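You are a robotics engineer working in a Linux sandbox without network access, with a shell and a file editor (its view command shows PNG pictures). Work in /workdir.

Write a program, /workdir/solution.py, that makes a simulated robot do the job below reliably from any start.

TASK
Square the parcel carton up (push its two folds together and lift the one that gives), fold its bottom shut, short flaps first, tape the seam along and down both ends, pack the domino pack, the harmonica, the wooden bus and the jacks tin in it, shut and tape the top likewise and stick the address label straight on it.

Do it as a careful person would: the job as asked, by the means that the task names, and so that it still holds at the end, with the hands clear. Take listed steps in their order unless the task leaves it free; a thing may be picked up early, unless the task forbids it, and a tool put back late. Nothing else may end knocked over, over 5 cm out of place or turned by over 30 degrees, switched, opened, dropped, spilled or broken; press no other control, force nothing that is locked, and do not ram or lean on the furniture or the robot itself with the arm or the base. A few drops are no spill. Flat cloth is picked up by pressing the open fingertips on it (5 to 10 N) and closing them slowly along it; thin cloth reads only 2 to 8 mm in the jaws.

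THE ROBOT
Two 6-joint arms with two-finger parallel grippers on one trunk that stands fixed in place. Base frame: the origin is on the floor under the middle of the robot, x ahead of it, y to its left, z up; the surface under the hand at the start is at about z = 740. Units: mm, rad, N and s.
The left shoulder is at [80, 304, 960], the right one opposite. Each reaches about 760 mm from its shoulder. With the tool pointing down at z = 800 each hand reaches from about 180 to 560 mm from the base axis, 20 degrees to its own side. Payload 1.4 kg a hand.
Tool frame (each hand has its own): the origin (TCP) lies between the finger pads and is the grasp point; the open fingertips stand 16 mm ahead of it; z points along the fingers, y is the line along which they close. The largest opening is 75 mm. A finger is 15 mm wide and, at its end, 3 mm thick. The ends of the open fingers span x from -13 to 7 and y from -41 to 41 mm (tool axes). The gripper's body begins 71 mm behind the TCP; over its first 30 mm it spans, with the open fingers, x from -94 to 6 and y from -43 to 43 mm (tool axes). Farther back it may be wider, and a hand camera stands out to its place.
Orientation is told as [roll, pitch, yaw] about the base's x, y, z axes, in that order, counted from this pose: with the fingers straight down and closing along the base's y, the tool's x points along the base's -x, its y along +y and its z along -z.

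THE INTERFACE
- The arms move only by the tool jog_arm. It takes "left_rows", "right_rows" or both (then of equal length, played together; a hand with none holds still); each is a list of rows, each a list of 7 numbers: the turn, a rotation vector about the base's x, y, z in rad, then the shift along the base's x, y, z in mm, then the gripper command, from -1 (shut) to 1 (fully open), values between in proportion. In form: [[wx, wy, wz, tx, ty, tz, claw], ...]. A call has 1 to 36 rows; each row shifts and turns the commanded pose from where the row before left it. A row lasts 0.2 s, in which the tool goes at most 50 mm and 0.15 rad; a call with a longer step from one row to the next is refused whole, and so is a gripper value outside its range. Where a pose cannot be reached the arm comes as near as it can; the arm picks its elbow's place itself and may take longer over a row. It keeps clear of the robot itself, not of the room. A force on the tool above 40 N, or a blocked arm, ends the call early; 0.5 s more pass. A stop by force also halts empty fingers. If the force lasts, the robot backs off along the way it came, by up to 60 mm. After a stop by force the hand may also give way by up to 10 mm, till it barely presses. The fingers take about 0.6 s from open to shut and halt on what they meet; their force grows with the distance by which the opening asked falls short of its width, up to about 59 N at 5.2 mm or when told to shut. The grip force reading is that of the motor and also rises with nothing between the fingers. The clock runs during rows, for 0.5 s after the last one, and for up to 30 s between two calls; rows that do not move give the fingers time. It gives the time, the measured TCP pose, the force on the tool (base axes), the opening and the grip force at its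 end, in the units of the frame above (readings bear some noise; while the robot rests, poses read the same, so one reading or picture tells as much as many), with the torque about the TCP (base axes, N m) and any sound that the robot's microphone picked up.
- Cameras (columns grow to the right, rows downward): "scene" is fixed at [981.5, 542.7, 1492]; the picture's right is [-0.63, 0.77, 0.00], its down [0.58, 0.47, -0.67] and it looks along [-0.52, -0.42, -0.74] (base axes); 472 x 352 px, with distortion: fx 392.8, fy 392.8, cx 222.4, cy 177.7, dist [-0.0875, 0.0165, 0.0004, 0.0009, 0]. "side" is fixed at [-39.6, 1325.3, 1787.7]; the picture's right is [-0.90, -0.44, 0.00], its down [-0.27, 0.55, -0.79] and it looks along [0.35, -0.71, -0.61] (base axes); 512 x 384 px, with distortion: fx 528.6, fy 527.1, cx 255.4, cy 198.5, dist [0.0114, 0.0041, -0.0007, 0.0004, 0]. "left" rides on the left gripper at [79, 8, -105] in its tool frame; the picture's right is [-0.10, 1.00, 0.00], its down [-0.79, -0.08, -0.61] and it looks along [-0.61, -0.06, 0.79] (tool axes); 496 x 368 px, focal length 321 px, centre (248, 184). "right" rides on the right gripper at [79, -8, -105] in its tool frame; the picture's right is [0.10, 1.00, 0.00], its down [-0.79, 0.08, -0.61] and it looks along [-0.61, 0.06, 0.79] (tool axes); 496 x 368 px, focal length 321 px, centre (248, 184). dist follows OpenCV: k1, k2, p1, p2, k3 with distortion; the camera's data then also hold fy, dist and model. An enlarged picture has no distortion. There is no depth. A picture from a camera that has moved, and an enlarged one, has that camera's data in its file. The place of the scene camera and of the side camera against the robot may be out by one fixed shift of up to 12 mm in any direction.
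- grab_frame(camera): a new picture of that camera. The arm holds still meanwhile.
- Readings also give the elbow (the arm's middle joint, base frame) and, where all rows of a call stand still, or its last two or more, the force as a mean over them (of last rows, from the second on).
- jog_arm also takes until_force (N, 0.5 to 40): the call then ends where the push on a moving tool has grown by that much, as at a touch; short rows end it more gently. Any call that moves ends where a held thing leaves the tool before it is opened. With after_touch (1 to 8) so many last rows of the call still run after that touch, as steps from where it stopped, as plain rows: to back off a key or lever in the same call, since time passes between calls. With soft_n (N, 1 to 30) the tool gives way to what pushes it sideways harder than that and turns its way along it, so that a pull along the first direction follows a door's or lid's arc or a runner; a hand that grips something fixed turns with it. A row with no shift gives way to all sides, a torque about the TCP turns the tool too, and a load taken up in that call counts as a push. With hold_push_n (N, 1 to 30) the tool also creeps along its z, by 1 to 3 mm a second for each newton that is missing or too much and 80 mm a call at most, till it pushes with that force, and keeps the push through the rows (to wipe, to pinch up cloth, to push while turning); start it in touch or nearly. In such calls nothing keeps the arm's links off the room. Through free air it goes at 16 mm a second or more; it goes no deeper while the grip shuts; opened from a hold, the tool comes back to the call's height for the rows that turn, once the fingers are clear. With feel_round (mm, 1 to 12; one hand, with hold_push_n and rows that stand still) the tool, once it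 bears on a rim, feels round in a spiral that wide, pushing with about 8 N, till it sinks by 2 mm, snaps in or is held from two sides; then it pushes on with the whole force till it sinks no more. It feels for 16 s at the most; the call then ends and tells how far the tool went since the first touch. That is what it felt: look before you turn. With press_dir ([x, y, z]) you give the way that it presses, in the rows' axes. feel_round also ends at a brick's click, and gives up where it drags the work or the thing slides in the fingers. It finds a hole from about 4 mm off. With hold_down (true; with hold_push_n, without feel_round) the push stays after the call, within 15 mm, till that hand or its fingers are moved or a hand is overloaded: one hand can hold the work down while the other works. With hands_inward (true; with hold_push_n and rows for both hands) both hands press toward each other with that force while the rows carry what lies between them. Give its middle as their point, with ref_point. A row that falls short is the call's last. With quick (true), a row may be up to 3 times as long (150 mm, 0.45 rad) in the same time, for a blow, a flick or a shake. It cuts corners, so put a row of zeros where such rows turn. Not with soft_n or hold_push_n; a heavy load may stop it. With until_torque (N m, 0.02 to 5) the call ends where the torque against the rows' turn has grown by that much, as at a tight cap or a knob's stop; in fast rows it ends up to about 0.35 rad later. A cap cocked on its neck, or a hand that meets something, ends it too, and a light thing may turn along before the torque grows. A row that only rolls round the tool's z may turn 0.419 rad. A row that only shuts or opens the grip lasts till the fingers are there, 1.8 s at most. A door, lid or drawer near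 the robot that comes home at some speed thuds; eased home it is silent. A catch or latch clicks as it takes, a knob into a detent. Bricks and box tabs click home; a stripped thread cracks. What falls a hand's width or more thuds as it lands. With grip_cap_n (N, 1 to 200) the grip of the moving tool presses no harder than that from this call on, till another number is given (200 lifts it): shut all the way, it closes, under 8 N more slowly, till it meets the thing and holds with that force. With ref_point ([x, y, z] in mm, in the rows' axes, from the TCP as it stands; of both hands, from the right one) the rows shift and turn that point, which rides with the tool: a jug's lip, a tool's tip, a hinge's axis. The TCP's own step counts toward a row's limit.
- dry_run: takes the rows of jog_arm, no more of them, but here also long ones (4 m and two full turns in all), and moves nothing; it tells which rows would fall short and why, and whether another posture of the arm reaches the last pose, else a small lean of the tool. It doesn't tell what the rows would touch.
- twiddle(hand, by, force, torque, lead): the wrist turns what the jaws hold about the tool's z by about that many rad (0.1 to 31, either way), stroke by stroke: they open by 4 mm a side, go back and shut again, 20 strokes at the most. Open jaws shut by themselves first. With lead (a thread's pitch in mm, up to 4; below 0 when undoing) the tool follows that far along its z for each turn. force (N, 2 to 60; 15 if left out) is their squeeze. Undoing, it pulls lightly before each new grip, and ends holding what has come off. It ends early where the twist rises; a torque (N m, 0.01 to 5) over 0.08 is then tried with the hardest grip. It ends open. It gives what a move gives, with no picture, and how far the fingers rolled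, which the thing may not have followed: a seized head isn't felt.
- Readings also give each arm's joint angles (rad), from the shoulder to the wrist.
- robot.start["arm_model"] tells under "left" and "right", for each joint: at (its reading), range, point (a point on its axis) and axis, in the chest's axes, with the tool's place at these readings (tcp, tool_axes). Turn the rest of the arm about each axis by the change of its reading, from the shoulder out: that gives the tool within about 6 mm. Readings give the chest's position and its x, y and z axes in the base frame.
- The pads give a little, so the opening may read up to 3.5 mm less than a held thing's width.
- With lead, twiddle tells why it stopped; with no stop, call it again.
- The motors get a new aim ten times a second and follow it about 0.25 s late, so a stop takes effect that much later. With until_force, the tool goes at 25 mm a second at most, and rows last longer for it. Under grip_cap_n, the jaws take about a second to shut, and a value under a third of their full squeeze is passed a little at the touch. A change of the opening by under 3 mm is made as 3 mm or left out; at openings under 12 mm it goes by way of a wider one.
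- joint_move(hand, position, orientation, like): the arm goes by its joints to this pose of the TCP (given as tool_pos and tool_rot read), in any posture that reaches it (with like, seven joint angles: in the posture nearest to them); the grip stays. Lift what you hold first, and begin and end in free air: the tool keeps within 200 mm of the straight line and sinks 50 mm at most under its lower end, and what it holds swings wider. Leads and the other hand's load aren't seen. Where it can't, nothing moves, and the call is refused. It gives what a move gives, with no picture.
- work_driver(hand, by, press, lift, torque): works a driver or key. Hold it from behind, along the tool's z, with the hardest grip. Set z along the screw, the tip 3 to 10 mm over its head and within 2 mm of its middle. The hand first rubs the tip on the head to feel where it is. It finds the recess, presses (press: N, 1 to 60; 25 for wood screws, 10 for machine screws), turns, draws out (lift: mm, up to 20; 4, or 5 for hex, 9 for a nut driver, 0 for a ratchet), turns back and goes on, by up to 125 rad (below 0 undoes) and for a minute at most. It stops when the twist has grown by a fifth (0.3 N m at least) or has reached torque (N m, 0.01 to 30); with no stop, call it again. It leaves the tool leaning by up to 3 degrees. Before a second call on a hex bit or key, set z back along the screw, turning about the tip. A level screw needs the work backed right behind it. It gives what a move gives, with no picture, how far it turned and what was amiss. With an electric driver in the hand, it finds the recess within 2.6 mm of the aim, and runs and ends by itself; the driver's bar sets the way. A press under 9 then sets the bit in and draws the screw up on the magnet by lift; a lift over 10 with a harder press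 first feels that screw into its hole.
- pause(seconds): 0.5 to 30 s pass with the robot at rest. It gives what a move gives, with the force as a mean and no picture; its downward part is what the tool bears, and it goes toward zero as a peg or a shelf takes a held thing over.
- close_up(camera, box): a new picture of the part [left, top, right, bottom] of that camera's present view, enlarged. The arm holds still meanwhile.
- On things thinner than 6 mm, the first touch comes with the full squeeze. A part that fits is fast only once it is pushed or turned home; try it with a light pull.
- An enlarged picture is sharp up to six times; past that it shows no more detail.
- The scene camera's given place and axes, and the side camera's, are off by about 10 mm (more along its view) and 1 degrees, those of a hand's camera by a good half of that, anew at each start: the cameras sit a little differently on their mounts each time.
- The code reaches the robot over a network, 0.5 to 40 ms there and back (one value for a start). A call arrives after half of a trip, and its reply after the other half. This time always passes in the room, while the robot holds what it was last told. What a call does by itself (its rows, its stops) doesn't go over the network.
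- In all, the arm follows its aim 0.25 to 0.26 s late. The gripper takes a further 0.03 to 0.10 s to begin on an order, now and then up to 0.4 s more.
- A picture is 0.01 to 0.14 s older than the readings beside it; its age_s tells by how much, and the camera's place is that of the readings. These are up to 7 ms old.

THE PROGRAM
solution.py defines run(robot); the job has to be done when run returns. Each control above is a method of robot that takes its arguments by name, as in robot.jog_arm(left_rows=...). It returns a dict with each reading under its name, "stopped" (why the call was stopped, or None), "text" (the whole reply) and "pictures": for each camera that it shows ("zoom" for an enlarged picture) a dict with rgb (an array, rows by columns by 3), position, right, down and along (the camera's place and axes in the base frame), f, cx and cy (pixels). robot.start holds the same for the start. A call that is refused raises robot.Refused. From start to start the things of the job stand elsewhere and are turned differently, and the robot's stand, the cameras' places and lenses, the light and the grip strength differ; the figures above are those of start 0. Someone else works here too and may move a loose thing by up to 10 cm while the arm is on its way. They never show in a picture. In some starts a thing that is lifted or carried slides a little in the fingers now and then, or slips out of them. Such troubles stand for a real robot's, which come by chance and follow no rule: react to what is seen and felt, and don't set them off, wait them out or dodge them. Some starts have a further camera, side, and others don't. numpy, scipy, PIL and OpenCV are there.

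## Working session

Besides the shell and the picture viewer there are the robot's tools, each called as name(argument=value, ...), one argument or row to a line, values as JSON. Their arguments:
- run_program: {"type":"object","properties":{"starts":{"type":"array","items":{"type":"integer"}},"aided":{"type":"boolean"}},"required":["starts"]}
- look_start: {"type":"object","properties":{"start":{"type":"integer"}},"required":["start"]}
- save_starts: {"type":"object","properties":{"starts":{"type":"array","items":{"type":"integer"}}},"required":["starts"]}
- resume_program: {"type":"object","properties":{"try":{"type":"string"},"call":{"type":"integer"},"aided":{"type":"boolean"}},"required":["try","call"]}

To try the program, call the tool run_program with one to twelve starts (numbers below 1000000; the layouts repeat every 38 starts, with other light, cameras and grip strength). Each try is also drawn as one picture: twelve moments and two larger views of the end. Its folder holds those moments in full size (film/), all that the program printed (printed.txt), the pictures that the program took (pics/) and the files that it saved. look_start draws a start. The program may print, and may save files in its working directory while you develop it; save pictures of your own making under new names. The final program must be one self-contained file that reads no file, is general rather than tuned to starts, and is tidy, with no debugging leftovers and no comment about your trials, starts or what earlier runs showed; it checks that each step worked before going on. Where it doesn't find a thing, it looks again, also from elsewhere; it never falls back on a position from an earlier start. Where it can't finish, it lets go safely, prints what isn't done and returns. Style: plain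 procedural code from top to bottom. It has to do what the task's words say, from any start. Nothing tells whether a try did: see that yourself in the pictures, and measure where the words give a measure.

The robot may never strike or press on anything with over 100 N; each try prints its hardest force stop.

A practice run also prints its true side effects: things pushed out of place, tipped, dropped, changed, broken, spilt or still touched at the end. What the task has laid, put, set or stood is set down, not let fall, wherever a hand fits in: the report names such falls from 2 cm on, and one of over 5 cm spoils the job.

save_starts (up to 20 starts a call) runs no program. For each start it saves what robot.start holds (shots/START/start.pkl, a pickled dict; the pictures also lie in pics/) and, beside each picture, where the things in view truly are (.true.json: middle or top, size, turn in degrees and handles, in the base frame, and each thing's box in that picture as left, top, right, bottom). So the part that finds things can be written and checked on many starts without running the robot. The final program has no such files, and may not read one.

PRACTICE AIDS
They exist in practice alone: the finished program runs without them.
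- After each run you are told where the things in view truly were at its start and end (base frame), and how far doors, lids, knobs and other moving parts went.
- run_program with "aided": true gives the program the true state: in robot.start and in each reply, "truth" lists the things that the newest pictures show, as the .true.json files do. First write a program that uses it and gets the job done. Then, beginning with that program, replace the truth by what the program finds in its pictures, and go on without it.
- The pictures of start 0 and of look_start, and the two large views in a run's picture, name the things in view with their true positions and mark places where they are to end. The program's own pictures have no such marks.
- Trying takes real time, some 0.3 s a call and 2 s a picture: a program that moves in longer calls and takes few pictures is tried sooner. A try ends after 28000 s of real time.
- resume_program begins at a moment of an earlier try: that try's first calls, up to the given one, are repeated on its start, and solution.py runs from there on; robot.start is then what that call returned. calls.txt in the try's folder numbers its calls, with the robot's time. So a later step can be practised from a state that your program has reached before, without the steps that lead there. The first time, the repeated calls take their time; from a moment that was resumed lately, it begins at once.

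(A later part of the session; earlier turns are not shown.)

```bash
cd /workdir; cat src/p1_core.py
```

```text
"""Square up a flat parcel carton, tape its bottom, pack it, tape its top and label it.

Units are mm, rad and N. A pose is (position, rotation matrix) of a tool. The program first
calibrates both arms and their cameras on the packing board; from then on all poses are true ones
in the frame of that calibration, and only move() and tool_pose() deal with the robot's own figures.
A solid is a list of boxes, each (middle, axes, half sizes).
A step that cannot go on raises RuntimeError.
"""
import re

import cv2
import numpy as np

X, Y, Z = np.eye(3)
HANDS = ("left", "right")
SIDE = {"left": 1, "right": -1}
OTHER = {"left": "right", "right": "left"}

state = {}


def require(condition, complaint):
    if not condition:
        raise RuntimeError(complaint)


# ---------------------------------------------------------------- geometry

def vec(*values):
    return np.array(values, float)


def norm(v):
    return float(np.linalg.norm(v))


def unit(v):
    return v / norm(v)


def level(v):
    return v * vec(1, 1, 0)


def cross(a, b):
    return vec(a[1] * b[2] - a[2] * b[1], a[2] * b[0] - a[0] * b[2], a[0] * b[1] - a[1] * b[0])


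def rot(w):
    """Rotation matrix of a rotation vector."""
    return cv2.Rodrigues(np.asarray(w, float))[0]


def rotvec(R):
    return cv2.Rodrigues(R)[0].ravel()


def axes(x, y, z):
    return np.column_stack([x, y, z])


def heading(angle):
    return vec(np.cos(angle), np.sin(angle), 0)


def azimuth(v):
    return float(np.arctan2(v[1], v[0]))


def wrap(angle, period=2 * np.pi):
    return (angle + period / 2) % period - period / 2


def drum(middle, R, radius, half_height):
    """A cylinder along the third axis of R, as a solid."""
    half = vec(0.985 * radius, 0.264 * radius, half_height)
    return [(middle, R @ rot(Z * k * np.pi / 6), half) for k in range(6)]


def stack(solid):
    return [np.array(part) for part in zip(*solid)]


def distances(points, boxes):
    """Signed distance of each point to the nearest of the stacked boxes."""
    middles, Rs, halves = boxes
    beyond = np.abs((points[None] - middles[:, None]) @ Rs) - halves[:, None]
    outside = np.sqrt((np.maximum(beyond, 0) ** 2).sum(2))
    return (outside + np.minimum(beyond.max(2), 0)).min(0)


def least_squares(misfit, x, prior, spread, tolerance, rounds=4):
    """Gauss-Newton fit with a Gaussian prior, in which misfits beyond the tolerance count little."""
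    for _ in range(rounds):
        r = misfit(x)
        J = np.column_stack([(misfit(x + 1e-3 * step) - r) * 1e3 for step in np.diag(spread)])
        change = np.zeros(len(x))
        for _ in range(6):
            weight = 1 / (1 + ((r + J @ change) / tolerance) ** 2) / 9
            normal = J.T @ (J * weight[:, None]) + np.eye(len(x))
            change = -np.linalg.solve(normal, J.T @ (weight * r) + (x - prior) / spread)
        x = x + change * spread
        if np.abs(change).max() < 0.01:
            break
    return x


# ---------------------------------------------------------------- the arms

DOWN = np.diag([-1.0, 1, -1])
TIP = vec(0, 0, 16)
FULL_OPENING = 75
BASE = {hand: vec(60, 300 * SIDE[hand], 960) for hand in HANDS}
SHOULDER, UPPER_ARM, WRIST = 20, 264, 74
FOREARM, FOREARM_BEND = np.hypot(245, 60), np.arctan2(60, 245)
WRIST_TO_TOOL = vec(44, 0, 166.3)
JOINT_LOW = vec(-2.583, -1.536, 0.035, -1.536, 0.035, -2.059)
JOINT_HIGH = vec(3.019, 2.059, 3.054, 1.536, 3.107, 2.059)
SERVO_STIFFNESS = vec(250, 220, 220, 11, 12, 9.5)           # N m per rad
LINK_GIVE = np.radians([0, 0.05, 0.07, 0.4, 0.4, 0.4])      # rad per N m, unseen by the motors
LINK_WEIGHTS = vec(0, 6, 12, 4, 4, 7)


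def joints_for(hand, p, R):
    """Joint angles that give a pose, and how far they are from the nearest limit."""
    wrist = p - R @ WRIST_TO_TOOL - BASE[hand]
    swing = azimuth(wrist)
    out, fingers = heading(swing), R[:, 2]
    pitch = (np.arctan2(fingers @ out, fingers[2]) + 1) % (2 * np.pi) - 1
    lean = np.arcsin(np.clip(fingers @ cross(Z, out), -1, 1))
    r = wrist @ out - SHOULDER - WRIST * np.sin(pitch)
    h = wrist[2] - WRIST * np.cos(pitch)
    stretch = (r * r + h * h - UPPER_ARM ** 2 - FOREARM ** 2) / (2 * UPPER_ARM * FOREARM)
    bend = np.arccos(np.clip(stretch, -1, 1))
    shoulder = np.arctan2(r, h) - np.arctan2(FOREARM * np.sin(bend), UPPER_ARM + FOREARM * np.cos(bend))
    elbow = bend + FOREARM_BEND
    roll = azimuth((rot(Z * swing) @ rot(Y * (pitch - np.pi)) @ rot(X * lean) @ DOWN).T @ R[:, 0])
    s = SIDE[hand]
    q = vec(-s * swing, shoulder, elbow, pitch - shoulder - elbow, np.pi / 2 + s * lean, -s * roll)
    return q, min((q - JOINT_LOW).min(), (JOINT_HIGH - q).min(), bend - 0.25 - max(stretch - 1, 0))


def arm_at(hand, q):
    """The tool's pose at these joint angles, with a point on each joint's axis and these axes."""
    s = SIDE[hand]
    swing, pitch = -s * q[0], q[1] + q[2] + q[3]
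    out = heading(swing)
    points = [BASE[hand], BASE[hand] + SHOULDER * out]
    for length, slope in ((UPPER_ARM, q[1]), (FOREARM, q[1] + q[2] - FOREARM_BEND), (WRIST, pitch)):
        points.append(points[-1] + length * (out * np.sin(slope) + Z * np.cos(slope)))
    pitched = rot(Z * swing) @ rot(Y * (pitch - np.pi))
    R = pitched @ rot(X * s * (q[4] - np.pi / 2)) @ DOWN @ rot(Z * -s * q[5])
    across = pitched[:, 1]
    directions = np.array([-s * Z, across, across, across, s * pitched[:, 0], -s * R[:, 2]])
    return points[4] + R @ WRIST_TO_TOOL, R, np.array(points + points[4:]), directions


def weight_torques(hand, q):
    """Torque of the arm's own weight about each joint, in N m."""
    p, R, points, directions = arm_at(hand, q)
    middles = np.vstack([(points[:3] + points[1:4]) / 2, points[3:5], p + R @ vec(-40, 0, -95)])
    weights = np.cumsum(LINK_WEIGHTS[::-1])[::-1]
    moments = np.cumsum((middles * LINK_WEIGHTS[:, None])[::-1], 0)[::-1] - points * weights[:, None]
    return (moments[:, 0] * directions[:, 1] - moments[:, 1] * directions[:, 0]) / 1000


def corrected(hand, q, torques, errors):
    """True pose at the read joint angles; errors holds six joint offsets, then the base's shift."""
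    p, R = arm_at(hand, q + errors[:6] + LINK_GIVE * torques)[:2]
    return p + errors[6:9], R


def read_pose(hand):
    roll, pitch, yaw = state["reading"][hand + "_tool_rot"]
    return vec(*state["reading"][hand + "_tool_pos"]), rot(Z * yaw) @ rot(Y * pitch) @ rot(X * roll) @ DOWN


def true_pose(hand, pose):
    q = joints_for(hand, *pose)[0]
    return corrected(hand, q, weight_torques(hand, q), state["errors"][hand])


def tool_pose(hand):
    return true_pose(hand, read_pose(hand))


def tip_place(hand):
    p, R = tool_pose(hand)
    return p + R @ TIP


def motor_joints(hand, pose):
    """The joint readings at which the tool truly has this pose, and their margin to the limits."""
    errors = state["errors"][hand]
    q, margin = joints_for(hand, pose[0] - errors[6:9], pose[1])
    q = q - errors[:6] - LINK_GIVE * weight_torques(hand, q)
    return q, min(margin + 0.03, (q - JOINT_LOW).min(), (JOINT_HIGH - q).min())


def placing(point, R, at=TIP):
    """The pose with rotation R that has the tool's point `at` on the given point."""
    return point - R @ at, R


def raised(pose, by):
    return pose[0] + Z * by, pose[1]


def backed_off(pose, by):
    return pose[0] - by * pose[1][:, 2], pose[1]


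def pushing(hand, pose, force, at=TIP):
    """The pose to ask of the soft arm so that, held up at `pose`, its point `at` exerts the force."""
    shift = state["errors"][hand][6:9]
    q = joints_for(hand, pose[0] - shift, pose[1])[0]
    p, R, points, directions = arm_at(hand, q)
    torques = (np.cross(p + R @ at - points, force) * directions).sum(1) / 1000
    p, R = arm_at(hand, q + torques / SERVO_STIFFNESS)[:2]
    return p + shift, R


def within_reach(hand, pose, margin=0.1):
    """The same fingertip place, with the fingers turned as little as the reach needs."""
    tip = pose[0] + pose[1] @ TIP
    out = unit(level(tip - BASE[hand]))
    for angle in np.arange(0, 1.3, 0.03):
        for axis in (cross(out, Z), out / 2, -out / 2, Z / 2, -Z / 2):
            eased = placing(tip, rot(axis * angle) @ pose[1])
            if motor_joints(hand, eased)[1] >= margin:
                return eased
    return pose


# ---------------------------------------------------------------- keeping clear

FINGER_LEVELS = ((15, -5, 3), (9, -11, 4), (2, -17, 5.5), (-6, -25, 7), (-14, -32, 10),
                 (-24, -41, 14), (-36, -53, 19), (-48, -72, 25), (-57, -94, 25))     # z, least x, thickness
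TRUNK = stack([(vec(0, 0, 827), np.eye(3), vec(151, 425, 28)), (vec(0, 0, 400), np.eye(3), vec(90, 90, 400))])
PARKED = vec(-0.3, -0.05, 1.55, 1.3, np.pi / 2, 0)
UPWARD = vec(0, -0.25, -0.55, 0.6, 0, 0)                     # a change of joint angles that lifts the hand
HAND_HULL = vec([-38, 0, -71, 85], [-17, 0, 18, 45], [88, 0, -122, 25])     # what the robot keeps off its trunk


def hand_balls(hand, opening):
    """The gripper and its camera as balls (x, y, z, radius) in the tool's frame."""
    balls = []
    for z, least, thickness in FINGER_LEVELS:
        r = thickness / 2
        for x in np.linspace(least + r, 6 - r, 2 + int((6 - least) / (thickness + 6))):
            balls += [(x, s * (opening / 2 + r), z, r) for s in (-1, 1)]
    balls += [(x, y, -79, 13) for x in np.linspace(-83, -5, 4) for y in np.linspace(-34, 34, 4)]
    balls += [(-44, 0, z, 30) for z in (-115, -140, -165)] + [(-85, 0, -113, 14)]
    balls += [(x, 6 * SIDE[hand], -127, 9) for x in (0, 20, 40, 60)] + [(88, 8 * SIDE[hand], -122, 23)]
    return np.array(balls, float)


def as_balls(solid, pose):
    """A solid that is held, as balls in the frame of the tool's pose."""
    balls = []
    for middle, R, half in solid:
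        radius = max(half.min(), 6)
        spots = [np.linspace(-1, 1, 1 + int(1.2 * h / radius - 0.5)) * max(h - radius, 0) for h in half]
        balls += [(*(middle + R @ spot - pose[0]) @ pose[1], 1.1 * radius)
                  for spot in np.stack(np.meshgrid(*spots), -1).reshape(-1, 3)]
    return np.array(balls)


def tool_balls(hand):
    return np.vstack([hand_balls(hand, max(state["opening"][hand], jaw_width(hand))), state["load"][hand]])


def arm_balls(hand, q, tool):
    """The whole arm at the read joint angles as balls; the first eight are its shoulder and upper arm."""
    errors = state["errors"][hand]
    p, R, points, directions = arm_at(hand, q + errors[:6])
    shoulder, elbow, wrist, last = points[1:5]
    motor = directions[4] * SIDE[hand]
    links = [(*(points[0] - Z * drop), 48) for drop in (0, 40)]
    links += [(*(shoulder + (elbow - shoulder) * f), 42) for f in np.linspace(0, 1, 6)]
    links += [(*(elbow + (wrist - elbow) * f), 37) for f in np.linspace(0.17, 1, 6)]
    links += [(*(last + motor * d), 30) for d in (25, 50)] + [(*((wrist + last) / 2 + motor * 30), 32)]
    balls = np.vstack([links, np.column_stack([p + tool[:, :3] @ R.T, tool[:, 3]])])
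    balls[:, :3] += errors[6:9]
    return balls


def present_joints(hand):
    return joints_for(hand, *read_pose(hand))[0]


def balls_gap(a, b):
    squares = (a[:, :3] ** 2).sum(1)[:, None] + (b[:, :3] ** 2).sum(1) - 2 * a[:, :3] @ b[:, :3].T
    return float((np.sqrt(np.maximum(squares, 0)) - a[:, 3:] - b[:, 3]).min())


def obstacles(skip=()):
    return stack([box for name, solid in state["solids"].items() if name not in skip for box in solid])


def own_room(hand, q, balls):
    """Free room between an arm and the robot's own trunk and shoulder, of which the robot keeps wide."""
    p, R = arm_at(hand, q)[:2]
    hull = np.vstack([balls[14:], np.column_stack([p + HAND_HULL[:, :3] @ R.T, HAND_HULL[:, 3]])])
    return min((distances(hull[:, :3], TRUNK) - hull[:, 3]).min(), balls_gap(balls[17:], balls[:8]) - 8)


def clearance(hand, q, tool, boxes, other=None):
    """Free room round an arm at these joint angles."""
    balls = arm_balls(hand, q, tool)
    room = min((distances(balls[4:, :3], boxes) - balls[4:, 3]).min(), own_room(hand, q, balls))
    return room if other is None else min(room, 0.6 * balls_gap(balls, other) - 8)


# ---------------------------------------------------------------- moving

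def command(name, **arguments):
    reply = getattr(state["robot"], name)(**arguments)
    if "left_tool_pos" in reply:
        state["reading"] = reply
    return reply


def resync(*hands):
    """Take a resting, untouched tool's place as the place that it was last sent to."""
    for hand in hands:
        state["aim"][hand] = read_pose(hand)


def play(stations, speed, spin, wait=0, patience=4, **options):
    """Send the hands through stations (position, rotation, opening) given in the robot's own figures.

    A station that proves just out of reach is left out. True if a touch ended the move."""
    rows, aims, legs = {hand: [] for hand in stations}, {hand: [state["aim"][hand]] for hand in stations}, []
    for number, leg in enumerate(zip(*stations.values())):
        steps = {hand: (rotvec(R @ aims[hand][-1][1].T), p - aims[hand][-1][0], opening)
                 for hand, (p, R, opening) in zip(stations, leg)}
        count = int(max(max(norm(w) / spin, norm(d) / speed) for w, d, _ in steps.values())) + 1
        legs += [number] * count
        for hand, (w, d, opening) in steps.items():
            p, R = aims[hand][-1]
            rows[hand] += [[*(w / count), *(d / count), min(2 * opening / FULL_OPENING - 1, 1)]] * count
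            aims[hand] += [(p + d * k / count, rot(w * k / count) @ R) for k in range(1, count + 1)]
    legs += legs[-1:] * wait
    for hand in stations:
        rows[hand] += [[0] * 6 + rows[hand][-1][6:]] * wait
        aims[hand] += aims[hand][-1:] * wait
        state["opening"][hand] = stations[hand][-1][2]
    for first in range(0, len(legs), 36):
        batch = {hand + "_rows": np.array(rows[hand][first:first + 36]).tolist() for hand in stations}
        reply = command("jog_arm", **batch, **options)
        state["heard"] += " ".join(re.findall(r"heard:.*", reply["text"]))
        if reply["stopped"]:
            resync(*stations)
            require("until_force" in options, reply["stopped"])
            return True
        short = re.search(r"out of reach.*?\(row (\d+)", reply["text"])
        done = min(first + (int(short[1]) if short else 36), len(legs))
        state["aim"].update({hand: aims[hand][done] for hand in stations})
        if short and patience and legs[done - 1] < legs[-1]:
            rest = {hand: path[legs[done - 1] + 1:] for hand, path in stations.items()}
            return play(rest, speed, spin, wait, patience - 1, **options)
        if short:
            require(all(norm(read_pose(hand)[0] - aims[hand][-1][0]) < 25 for hand in stations), "a pose is out of reach")
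            break
    return False


def move(paths, speed=40, spin=0.12, wait=0, opening=None, slack=0.1, **options):
    """Move hands along lists of true poses, each with an optional opening. True if a touch ended it."""
    stations = {}
    for hand, path in paths.items():
        stations[hand] = []
        width = state["opening"][hand] if opening is None else opening
        for pose in path:
            q, margin = motor_joints(hand, pose)
            require(margin > -slack, f"the {hand} hand cannot reach {pose[0].round()}")
            width = pose[2] if len(pose) > 2 else width
            stations[hand].append((*arm_at(hand, np.clip(q, JOINT_LOW + 0.01, JOINT_HIGH - 0.01))[:2], width))
    return play(stations, speed, spin, wait, **options)


def shift(hand, by, speed=40, **options):
    p, R = state["aim"][hand]
    return play({hand: [(p + by, R, state["opening"][hand])]}, speed, 0.12, **options)


def grip(hands, opening, wait=4, **options):
    play({hand: [(*state["aim"][hand], opening)] for hand in hands}, 40, 0.12, wait, **options)


def jaw_width(hand):
    return state["reading"][hand + "_grip_width"]


def pick_up(hand, name, pose):
    """Note that the hand has taken a thing while at this pose."""
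    state["holding"][hand], state["load"][hand] = name, as_balls(state["solids"].pop(name), pose)


def let_go(hand):
    state["holding"][hand], state["load"][hand] = None, np.zeros((0, 4))


def joint_line(a, b):
    """Joint angles from a (left out) to b, close enough together to be checked and followed."""
    count = int(np.abs((b - a) * vec(500, 450, 400, 280, 220, 130)).sum() / 35) + 1
    return [a + (b - a) * k / count for k in range(1, count + 1)]


def find_route(hand, start, goal, other, skip, margin):
    """A way through joint space that keeps clear, by as few and as slight detours as will do."""
    boxes, tool = obstacles(skip), tool_balls(hand)
    ends = [(arm_at(hand, q)[0], clearance(hand, q, tool, boxes, other) - 2) for q in (start, goal)]
    least = min(joints_for(hand, *arm_at(hand, start)[:2])[1], 0) - 0.05
    if ends[1][1] < -4:
        return None

    def is_clear(q):
        p, R = arm_at(hand, q)[:2]
        needed = min([margin] + [room + 0.15 * max(norm(p - end) - 20, 0) for end, room in ends])
        return clearance(hand, q, tool, boxes, other) >= needed and joints_for(hand, p, R)[1] > least

    chance = np.random.default_rng(0)
    for attempt in range(1500):
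        detours = (chance.normal(size=(2, 6)) * 0.4 * chance.random() + chance.random((2, 1)) * UPWARD) * min(attempt / 60, 1)
        shares = vec(0, 1) + chance.random(2) ** 2 * vec(0.4, -0.4)
        vias = [start + (goal - start) * share + detour for share, detour in zip(shares, detours)]
        stops = [start, *np.clip(vias, JOINT_LOW + 0.15, JOINT_HIGH - 0.15), goal] if attempt else [start, goal]
        route = [q for a, b in zip(stops, stops[1:]) for q in joint_line(a, b)]
        if all(map(is_clear, route[::-4] + route)):
            return route
    return None


def travel_joints(goals, speed=45, skip=(), margin=18):
    """Take the hands to these joint angles through free air: together if they can, else in turn."""
    for order in (list(goals), list(goals)[::-1]):
        places, routes = {hand: present_joints(hand) for hand in HANDS}, {}
        for hand in order:
            other = arm_balls(OTHER[hand], places[OTHER[hand]], tool_balls(OTHER[hand]))
            routes[hand] = find_route(hand, places[hand], goals[hand], other, skip, margin)
            places[hand] = goals[hand]
        if all(routes.values()):
            break
    else:
        require(len(goals) == 2, f"there is no free way for the {hand} hand")
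        for hand in HANDS:
            travel_joints({hand: PARKED}, speed, skip, margin)
        for hand in HANDS:
            travel_joints({hand: goals[hand]}, speed, skip, margin)
        return
    longest = max(map(len, routes.values()))
    even = {hand: [route[(k + 1) * len(route) // longest - 1 if (k + 1) * len(route) >= longest else 0]
                   for k in range(longest)] for hand, route in routes.items()}
    tools = {hand: tool_balls(hand) for hand in HANDS}
    together = len(goals) == 2 and all(
        balls_gap(*(arm_balls(hand, even[hand][k], tools[hand]) for hand in HANDS)) > 45 for k in range(longest))
    for group in [even] if together else [{hand: routes[hand]} for hand in order]:
        play({hand: [(*arm_at(hand, q)[:2], state["opening"][hand]) for q in route]
              for hand, route in group.items()}, speed, speed / 320, wait=1)
    resync(*goals)


def travel(goals, opening=None, **options):
    """Take the hands to these true poses through free air."""
    joints = {}
    for hand, pose in goals.items():
        joints[hand], margin = motor_joints(hand, pose)
        require(margin > 0, f"the {hand} hand cannot reach {pose[0].round()}")
        if opening is not None:
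            state["opening"][hand] = opening
    travel_joints(joints, **options)


def park(*hands):
    for hand in hands:
        if norm(present_joints(hand) - PARKED) > 0.2:
            travel_joints({hand: PARKED})


def settle(goals, speed=20):
    """Move to true poses in free air, then make up for what the soft joints have left."""
    for _ in range(2):
        move({hand: [pose] for hand, pose in goals.items()}, speed)
        resync(*goals)


def room_for(hand, pose, boxes, opening):
    """How well a pose can be taken: the free room round the arm, less where a joint nears its limit."""
    q, margin = motor_joints(hand, pose)
    if margin < 0.03:
        return -100
    return min(clearance(hand, q, hand_balls(hand, opening), boxes), 150 * margin)
```

```bash
cd /workdir; cat src/p6_tape.py src/p9_run.py
```

```text
# ---------------------------------------------------------------- taping

GUN_GRASP = vec(-48, -17.5, -4)         # the tool's place in the gun's frame
GRASP_TO_BUTT = 105
FINGER_EDGE = vec(6, 0, 16)
ROLLER_AT_WALL = HALF_LONG + CARD / 2 + ROLLER_RADIUS
FAR_SLANT, NEAR_SLANT, TAPE_END = 0.38, 0.88, -40


def gun_grasp(gun, tilt):
    return vec(*gun[:2], BOARD_TOP + GUN_HALF_WIDTH) + rot(Z * gun[2]) @ GUN_GRASP, pointing(gun[2], tilt)


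def gun_in_hand(tilt, too_high=0.0):
    """The gun's pose in the frame of the tool that took it."""
    return pointing(0, tilt).T @ -(GUN_GRASP + Z * too_high), pointing(0, tilt).T


def gun_tilt(gun):
    """How far the trunk allows the fingers to be tilted that take the lying gun by its handle."""
    for tilt in np.arange(0.8, -0.5, -0.05):
        q = motor_joints("right", gun_grasp(gun, tilt))[0]
        if own_room("right", q, arm_balls("right", q, hand_balls("right", 55))) > 0:
            break
    return tilt


def handy_place(gun):
    """Where the gun has to lie for the tilt that taping needs: where it is, or else a little farther from the trunk."""
    if gun_tilt(gun) > 0.33:
        return gun
    return next((gun + X * ahead for ahead in range(0, 150, 3) if gun_tilt(gun + X * ahead) > 0.43), gun)


def note_gun(figures):
    state["gun"], state["solids"]["gun"] = figures, lying_gun(*figures)


def find_gun():
    """Measure the tape gun where it lies."""
    views = []
    for toward, distance in ((0, 330), (0.8, 400), (-0.8, 400)):
        views += look({"right": vec(*state["gun"][:2], BOARD_TOP)}, distance, toward, 1.3)
        found, quality = see_gun(views)
        report("gun", views, found, quality)
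        if quality > 0.6:
            note_gun(found)
            return found
    raise RuntimeError("the tape gun is not to be seen")


def gun_still_there():
    view = snapshot("right")
    found, quality = fit_shape([view], [signal(view, ["red", "orange"], ["board"])], lambda f: lying_gun(*f, nose=False),
                               state["gun"], vec(15, 15, 0.06))
    report("gun", [view], found, quality)
    along, across = np.abs((found - state["gun"]) @ rot(Z * found[2]))[:2]
    return quality > 0.25 and along < 30 and across < 12


def take_gun():
    for _ in range(5):
        gun = find_gun()
        tilt = gun_tilt(gun)
        grasp = gun_grasp(gun, tilt)
        travel({"right": raised(grasp, 65)}, opening=55)
        move({"right": [raised(grasp, 48)]}, 20)
        if gun_still_there() and not move({"right": [grasp]}, 20, until_force=16):
            grip(["right"], 0, 5, grip_cap_n=200)
            too_high = tool_pose("right")[0][2] - grasp[0][2]
            if 17 < jaw_width("right") < 27 and too_high < 10:
                pick_up("right", "gun", grasp)
                state["in hand"] = gun_in_hand(tilt, too_high)
                state.setdefault("gun home", handy_place(gun))
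                move({"right": [raised(grasp, 80 if tilt > 0.33 else 30)]}, 20)
                if tilt > 0.33:
                    return
                put_gun_back()
                continue
            grip(["right"], 55)
        move({"right": [raised(grasp, 80)]})
    raise RuntimeError("the tape gun cannot be taken")


def follow_gun():
    """Note how the gun has slid or turned between the fingers; the hand's own camera shows the handle's butt."""
    view = snapshot("right")
    (p, R), (middle, turned) = view["tool"], state["in hand"]
    off, quality = fit_shape([view], [signal(view, ["red", "deep red", "orange"], ["board", "wood", "white", "card"])],
                             lambda f: gun_solid(p + R @ (middle + turned @ (f + 6 * X)), R @ turned, nose=False),
                             np.zeros(3), vec(4, 1, 6))
    report("held gun", [view], off, quality)
    require(quality > 0.35 and abs(off[0]) < 16 and -8 < off[2] < 16, "the tape gun no longer lies well in the fingers")
    turn = rot(turned @ Y * np.interp(off[2], (-8, -2, 3.5, 6, 16), (-9, 0, 0, 5, 15)) / GRASP_TO_BUTT)
    state["in hand"] = turn @ (middle + turned @ X * off[0] * (abs(off[0]) > 4)), turn @ turned


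def put_gun_back():
    x, y, yaw = state["gun home"]
    middle, turned = state["in hand"]
    R = rot(Z * yaw) @ turned.T
    pose = vec(x, y, BOARD_TOP + GUN_HALF_WIDTH) - R @ middle, R
    if norm(tool_pose("right")[0] - pose[0]) > 80:
        travel({"right": raised(pose, 50)}, speed=30)
    settle({"right": raised(pose, 15)})
    move({"right": [raised(pose, -4)]}, 5, wait=1)
    grip(["right"], 55)
    let_go("right")
    note_gun(state.pop("gun home"))
    move({"right": [raised(pose, 75)]})


def roller_pose(top, near, in_hand, ahead, height, slant):
    """The pose that has the gun's roller so far toward the seam's near end, and the roller's place in the tool's frame."""
    handle, across, at = near * np.sin(slant) + Z * np.cos(slant), cross(Z, near), in_hand[0] + in_hand[1] @ ROLLER
    return placing(top + near * ahead + Z * height, axes(-handle, cross(handle, across), across) @ in_hand[1].T, at), at


def room_to_tape(place, in_hand, doubt=0):
    """Above zero where the right arm gets to both ends of the seam, also if the carton is off this place by the doubt."""
    if doubt:
        return min(room_to_tape(place + s * doubt * off, in_hand) for off in np.diag((1, 1, 0.006)) for s in (1, -1))
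    top, rooms = vec(*place[:2], carton_frame(*state["carton"])[0][2] + (LONG_WALL + CARD) / 2), []
    for step in ((-ROLLER_AT_WALL - 12, TAPE_END, FAR_SLANT), (ROLLER_AT_WALL, 8, NEAR_SLANT), (ROLLER_AT_WALL, TAPE_END, NEAR_SLANT)):
        q, margin = motor_joints("right", roller_pose(top, -heading(place[2]), in_hand, *step)[0])
        rooms.append(100 * margin)
    return min(*rooms, own_room("right", q, arm_balls("right", q, hand_balls("right", 22))) + 10)


def taping_place(in_hand):
    x, y, _ = state["board"]
    places = [vec(max(400, x - 120) + ahead, max(-100, y - 125) + aside, yaw)
              for ahead in range(0, 61, 10) for aside in (0, 15, 30) for yaw in np.arange(0.05, 0.42, 0.05)]
    places.sort(key=lambda place: -room_to_tape(place, in_hand))
    return max(places[:60], key=lambda place: room_to_tape(place, in_hand, 12))


def tape_seam():
    """Hold the long flaps down, and lay one strip up the far end, along the seam and down the near end."""
    middle, along = carton_frame(*state["carton"])[:2]
    near, top = -along * np.sign(along[0]), middle + Z * (LONG_WALL + CARD) / 2
    across, wall = cross(Z, near), ROLLER_AT_WALL

    def holding(ahead, aside, inward, height=0, force=0):
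        R = pointing(azimuth(-near) - inward, 0.75)
        return pushing("left", placing(top + near * ahead + across * aside + Z * height, R, FINGER_EDGE), -force * Z, FINGER_EDGE)

    def rolling(ahead, height, slant, forward=0, down=0):
        pose, at = roller_pose(top, near, state["in hand"], ahead, height, slant)
        return pushing("right", pose, near * forward - Z * down, at)

    def roll(*steps, speed=6):
        move({"right": [rolling(*step) for step in steps]}, speed, 0.06, wait=1, slack=0.4)
        report("roller", [], (top, near), 0)

    park("right")
    travel({"left": holding(72, 0, 0.6, 85)}, opening=FULL_OPENING)
    move({"left": [holding(72, 0, 0.6)]}, 15)
    move({"left": [holding(72, 0, 0.6, force=16)]}, 5, wait=2)
    expect_carton(long=SQUARE)
    take_gun()
    travel({"right": rolling(-wall - 12, 35, 0.6)}, speed=30)
    follow_gun()
    move({"right": [rolling(-wall - 12, 0, 0.5), rolling(-wall - 12, TAPE_END, FAR_SLANT)]}, 20)
    follow_gun()
    settle({"right": rolling(-wall - 9, TAPE_END, FAR_SLANT)})
    state["heard"] = ""
    roll((-wall, TAPE_END, FAR_SLANT, 6), speed=4)
    roll((-wall, -25, 0.4, 5), (-wall, -8, 0.42, 2), (-wall, 6, 0.45, 1.5))
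    roll((3 - wall, 17, 0.52, 0.5), (13 - wall, 19, 0.58), (22 - wall, ROLLER_RADIUS, 0.6, 0, 5), (-80, ROLLER_RADIUS, 0.65, 0, 7))
    require("rip" in state["heard"], "the tape has not taken hold")
    move({"left": [holding(72, 0, 0.6, 5), holding(72, 0, 0.6, 22)]}, 10)
    move({"left": [holding(60, -50, 0.9, 25), holding(30, -56, 1.2, 25), holding(-20, -56, 1.4, 25), holding(-20, -56, 1.4)]},
         20, opening=0)
    move({"left": [holding(-20, -56, 1.4, force=16)]}, 5, wait=1)
    roll((-30, ROLLER_RADIUS, 0.65, 0, 7), (50, ROLLER_RADIUS, 0.7, 0, 7), (94, ROLLER_RADIUS, NEAR_SLANT, 0, 5))
    roll((wall - 13, ROLLER_RADIUS, NEAR_SLANT, 1, 3), (wall - 1, 5, NEAR_SLANT, 1), (wall, -12, NEAR_SLANT, -2, 1),
         (wall, -28, NEAR_SLANT, -4, 1), (wall, TAPE_END, NEAR_SLANT, -4, 1))
    in_one_piece = "snap" not in state["heard"]
    for slant in (0.62, 0.52, 0.42):
        if "snap" not in state["heard"]:
            roll((wall, TAPE_END, slant, -4, 1))
    roll((wall, TAPE_END, 0.7), (wall + 25, -35, 0.8), (wall + 15, 50, 0.8), speed=10)
    move({"left": [raised(tool_pose("left"), 10), raised(tool_pose("left"), 50)]}, 20)
    doubt_carton()
    park("left")
    put_gun_back()
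    return in_one_piece


def seam_taped():
    """Whether the latest views show tape, or its gleam, on every stretch of the seam."""
    top, Q = carton_frame(*state["carton"])[0] + Z * (LONG_WALL + CARD) / 2, rot(Z * carton_place()[2])
    shares = [max(likeness([view], [signal(view, ["tape", "white"], ["card"])], [(top + Q @ X * along, Q, vec(25, 10, 0.1))])
                  for view in state["views"]) for along in (-75, -25, 25, 75)]
    report("seam", [], shares, min(shares))
    return min(shares) > 0.1


# ---------------------------------------------------------------- the job

def begin(robot):
    state.update(robot=robot, reading=robot.start, heard="", aim={}, mount={}, colour={}, items={},
                 opening={hand: FULL_OPENING for hand in HANDS}, errors={hand: np.zeros(15) for hand in HANDS},
                 load={hand: np.zeros((0, 4)) for hand in HANDS}, holding=dict.fromkeys(HANDS),
                 solids={"table": [(vec(500, 0, 800), np.eye(3), vec(400, 800, 70)),
                                   (vec(700, 0, 900), np.eye(3), vec(110, 500, 200))]})
    resync(*HANDS)


def furnish(flat, gun, label):
    """Note what stands on the table; all beyond the board's far edge and its left end is kept clear of."""
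    x, y, _ = state["board"]
    state["solids"] = {"table": [(vec(x + 200, y, 640), np.eye(3), vec(410, 900, 100)), *board_solid(*state["board"])],
                       "beyond": [(vec(x + 356, y, 857), rot(Y * 0.38), vec(60, 300, 190)),
                                  (vec(x, y + 660, 760), np.eye(3), vec(200, 140, 25))]}
    note_flat(flat)
    note_gun(gun)
    note_label(label)


def survey():
    """Calibrate on the board, and find the flat carton, the tape gun and the label."""
    views = [snapshot(hand) for hand in HANDS]
    for q in SURVEY:
        travel_joints({hand: vec(*q) for hand in HANDS})
        views += [snapshot(hand) for hand in HANDS]
    views, board, flat, misfits = calibrate(views)
    report("survey", views, (board, flat), np.median(misfits))
    require(len(misfits) > 300 and np.median(misfits) < 1.5, "the board and the flat carton cannot be made out")
    views = [dict(view, free=unhidden(view)) for view in views]
    learn_colours(views, flat_solid(*flat), board_solid(*board))
    state.update(board=board, solids={})
    furnish(flat, see_gun([view for view in views if view["hand"] == "right"])[0],
            see_label([view for view in views if view["hand"] == "left"])[0])


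def clear_board():
    """Find the things that are to be packed, and move those that lie where the carton is handled."""
    for hand in HANDS:
        find_items(hand, [name for name in PACKING if PACKING[name][0] == hand])
    for name in PACKING:
        balls = as_balls(state["solids"][name], (np.zeros(3), np.eye(3)))
        if (np.abs(balls[:, 1] - state["board"][1]) - balls[:, 3]).min() < 195:
            take_item(name)
            set_aside(name)


def place_flat():
    x, y, _ = state["board"]
    for _ in range(3):
        flat = see_flat()
        if room_to_raise(flat) > 7:
            return
        slide_flat(max((vec(max(x, 450) + ahead, y + aside, yaw) for ahead in (0, 15) for aside in (-10, 0, 10, 20)
                        for yaw in (-0.2, -0.1, 0)), key=room_to_raise))


def raise_tube():
    if state["carton"][1][3] < 0.25:
        place_flat()
    if state["carton"][1][3] < 1.05:
        lift_fold()
        require(see_carton(shear=0.15)[3] > 1.05, "the fold has not stayed up")


def stand_tube():
    if state["carton"][0] == "lying":
        stand_up()
        see_carton(shear=0.1)
    require(state["carton"][0] == "on flaps", "the carton has not stood up")


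def square_tube():
    true_up(np.radians(132), np.radians(91))
    require(abs(see_carton(shear=0.08)[3] - SQUARE) < 0.11, "the carton is not square")


def shut_short_flaps():
    if abs(wrap(state["carton"][1][2] - SQUARE, np.pi)) > 0.15 or norm(carton_place()[:2] - work_place(SQUARE)[:2]) > 35:
        turn_carton(work_place(SQUARE))
        see_carton()
        require(abs(wrap(state["carton"][1][2] - SQUARE, np.pi)) < 0.15, "the carton has not turned")
    fold_short_flaps(148)
    require(see_carton(short=0.2)[4:6].min() > 0.4, "a short flap still stands up")
    expect_carton(shear=SQUARE, short=SQUARE)
    state["seen"] = state["carton"]


def turn_for_taping():
    in_hand = gun_in_hand(gun_tilt(handy_place(state["gun"])))
    goal = aim = taping_place(in_hand)
    for _ in range(3):
        turn_carton(aim)
        see_carton()
        report("taping room", [], goal * vec(1, 1, 100), room_to_tape(carton_place(), in_hand, 6))
        if room_to_tape(carton_place(), in_hand, 6) > 0:
            return
        aim = aim + np.clip(goal - carton_place(), vec(-10, -10, -0.06), vec(10, 10, 0.06)) / 2
    require(room_to_tape(carton_place(), in_hand) > -5, "the ends of the seam are out of reach")


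def shut_long_flaps():
    for hand in HANDS[::-1]:
        fold_long_flap(hand)
        require(see_carton(long=0.2)[4 + hinges("long")[hand][2]] > 0.6, "a long flap has not folded")


def tape():
    in_hand = gun_in_hand(gun_tilt(handy_place(state["gun"])))
    require(room_to_tape(carton_place(), in_hand) > -12, "the ends of the seam are out of reach")
    in_one_piece = tape_seam()
    see_carton(long=0.15)
    require(seam_taped() and in_one_piece, "the seam is not taped from end to end")
    expect_carton(long=SQUARE)


def turn_up():
    if state["carton"][0] == "on flaps":
        turn_over()
        see_carton(long=0.1)
    require(state["carton"][0] == "on bottom", "the carton has not turned over")


def seek_lost(name):
    """Find a thing that has slipped; what fell over the carton and is not on the table lies in the carton."""
    place = state["items"][name][:2]
    if not succeeds(f"find the {name} on the table", lambda: find_items(PACKING[name][0], [name], [place])):
        require(norm(place - carton_place()[:2]) < 130, f"the {name} is lost")
        print(f"The {name} has fallen into the carton.")
        del state["items"][name], state["solids"][name]


def pack(name):
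    if state.pop("lost", None) == name:
        seek_lost(name)
    if name not in state["items"]:
        return
    if reach_to_pack(carton_place()) < 0.15:
        turn_carton(packing_place())
        see_carton()
    if take_item(name)[2]:
        set_aside(name)
        take_item(name)
    put_in(name)
    see_carton()


def label():
    if "label laid" not in state:
        take_label()
        lay_label()
    press_label(*see_laid_label())
    skew = np.degrees(see_laid_label()[1] - lid_spot()[1])
    print(f"The label lies {abs(skew):.0f} degrees off the seam's line.")


STEPS = (("look the table over", survey), ("clear the board", clear_board),
         ("raise the fold", raise_tube), ("stand the carton up", stand_tube), ("square the carton", square_tube),
         ("fold the bottom's short flaps", shut_short_flaps), ("turn the carton for taping", turn_for_taping),
         ("fold the bottom's long flaps", shut_long_flaps), ("tape the bottom", tape), ("turn the carton over", turn_up),
         *((f"pack the {name}", lambda name=name: pack(name)) for name in PACKING),
         ("fold the top's short flaps", shut_short_flaps), ("turn the carton for taping again", turn_for_taping),
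         ("fold the top's long flaps", shut_long_flaps), ("tape the top", tape), ("stick the label on", label),
         ("take the hands away", lambda: park(*HANDS)))


def note_loss(hand):
    """Note about where a thing has fallen that is no longer in the fingers."""
    name, place = state["holding"][hand], tip_place(hand)[:2]
    let_go(hand)
    print(f"The {name} has slipped from the fingers.")
    if name == "gun":
        note_gun(vec(*place, state["gun"][2]))
    else:
        note_item(name, vec(*place, 0))
        state["lost"] = name


def draw_back(hand):
    """Let go of the carton and take the hand out of the work."""
    pose = tool_pose(hand)
    if state["holding"][hand] not in (None, "label"):
        grip([hand], 0, 8)
        if jaw_width(hand) < 10:
            note_loss(hand)
    if not state["holding"][hand]:
        grip([hand], max(jaw_width(hand), 30))
    first = backed_off(pose, 40) if state["carton"][0] == "lying" else raised(pose, 55)
    move({hand: [within_reach(hand, first), within_reach(hand, raised(backed_off(pose, 40), 70))]}, 20)
    resync(hand)


def put_down(hand):
    name = state["holding"][hand]
    if name in PACKING:
        set_aside(name)
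    elif name:
        put_gun_back() if name == "gun" else put_label_back()
    park(hand)


def succeeds(what, action):
    try:
        action()
    except (RuntimeError, ValueError, state["robot"].Refused) as trouble:
        print(f"Could not {what}: {trouble}")
        return False
    return True


def achieved(what, step):
    """Try a step up to three times; after each mishap the hands are freed and the carton is measured anew."""
    for _ in range(3):
        if succeeds(what, step):
            return True
        if "carton" in state:
            doubt_carton()
        for remedy in (draw_back, put_down):
            for hand in HANDS:
                succeeds(f"free the {hand} hand", lambda: remedy(hand))
        if "carton" in state and "label laid" not in state:
            succeeds("find the carton", lambda: see_carton(0.1, 0.1, 0.2))
    return False


def run(robot):
    begin(robot)
    for number, (what, step) in enumerate(STEPS):
        if not achieved(what, step):
            print("Not done:", ", ".join(what for what, _ in STEPS[number:]))
            return
    print("The parcel is packed, taped and labelled.")
```

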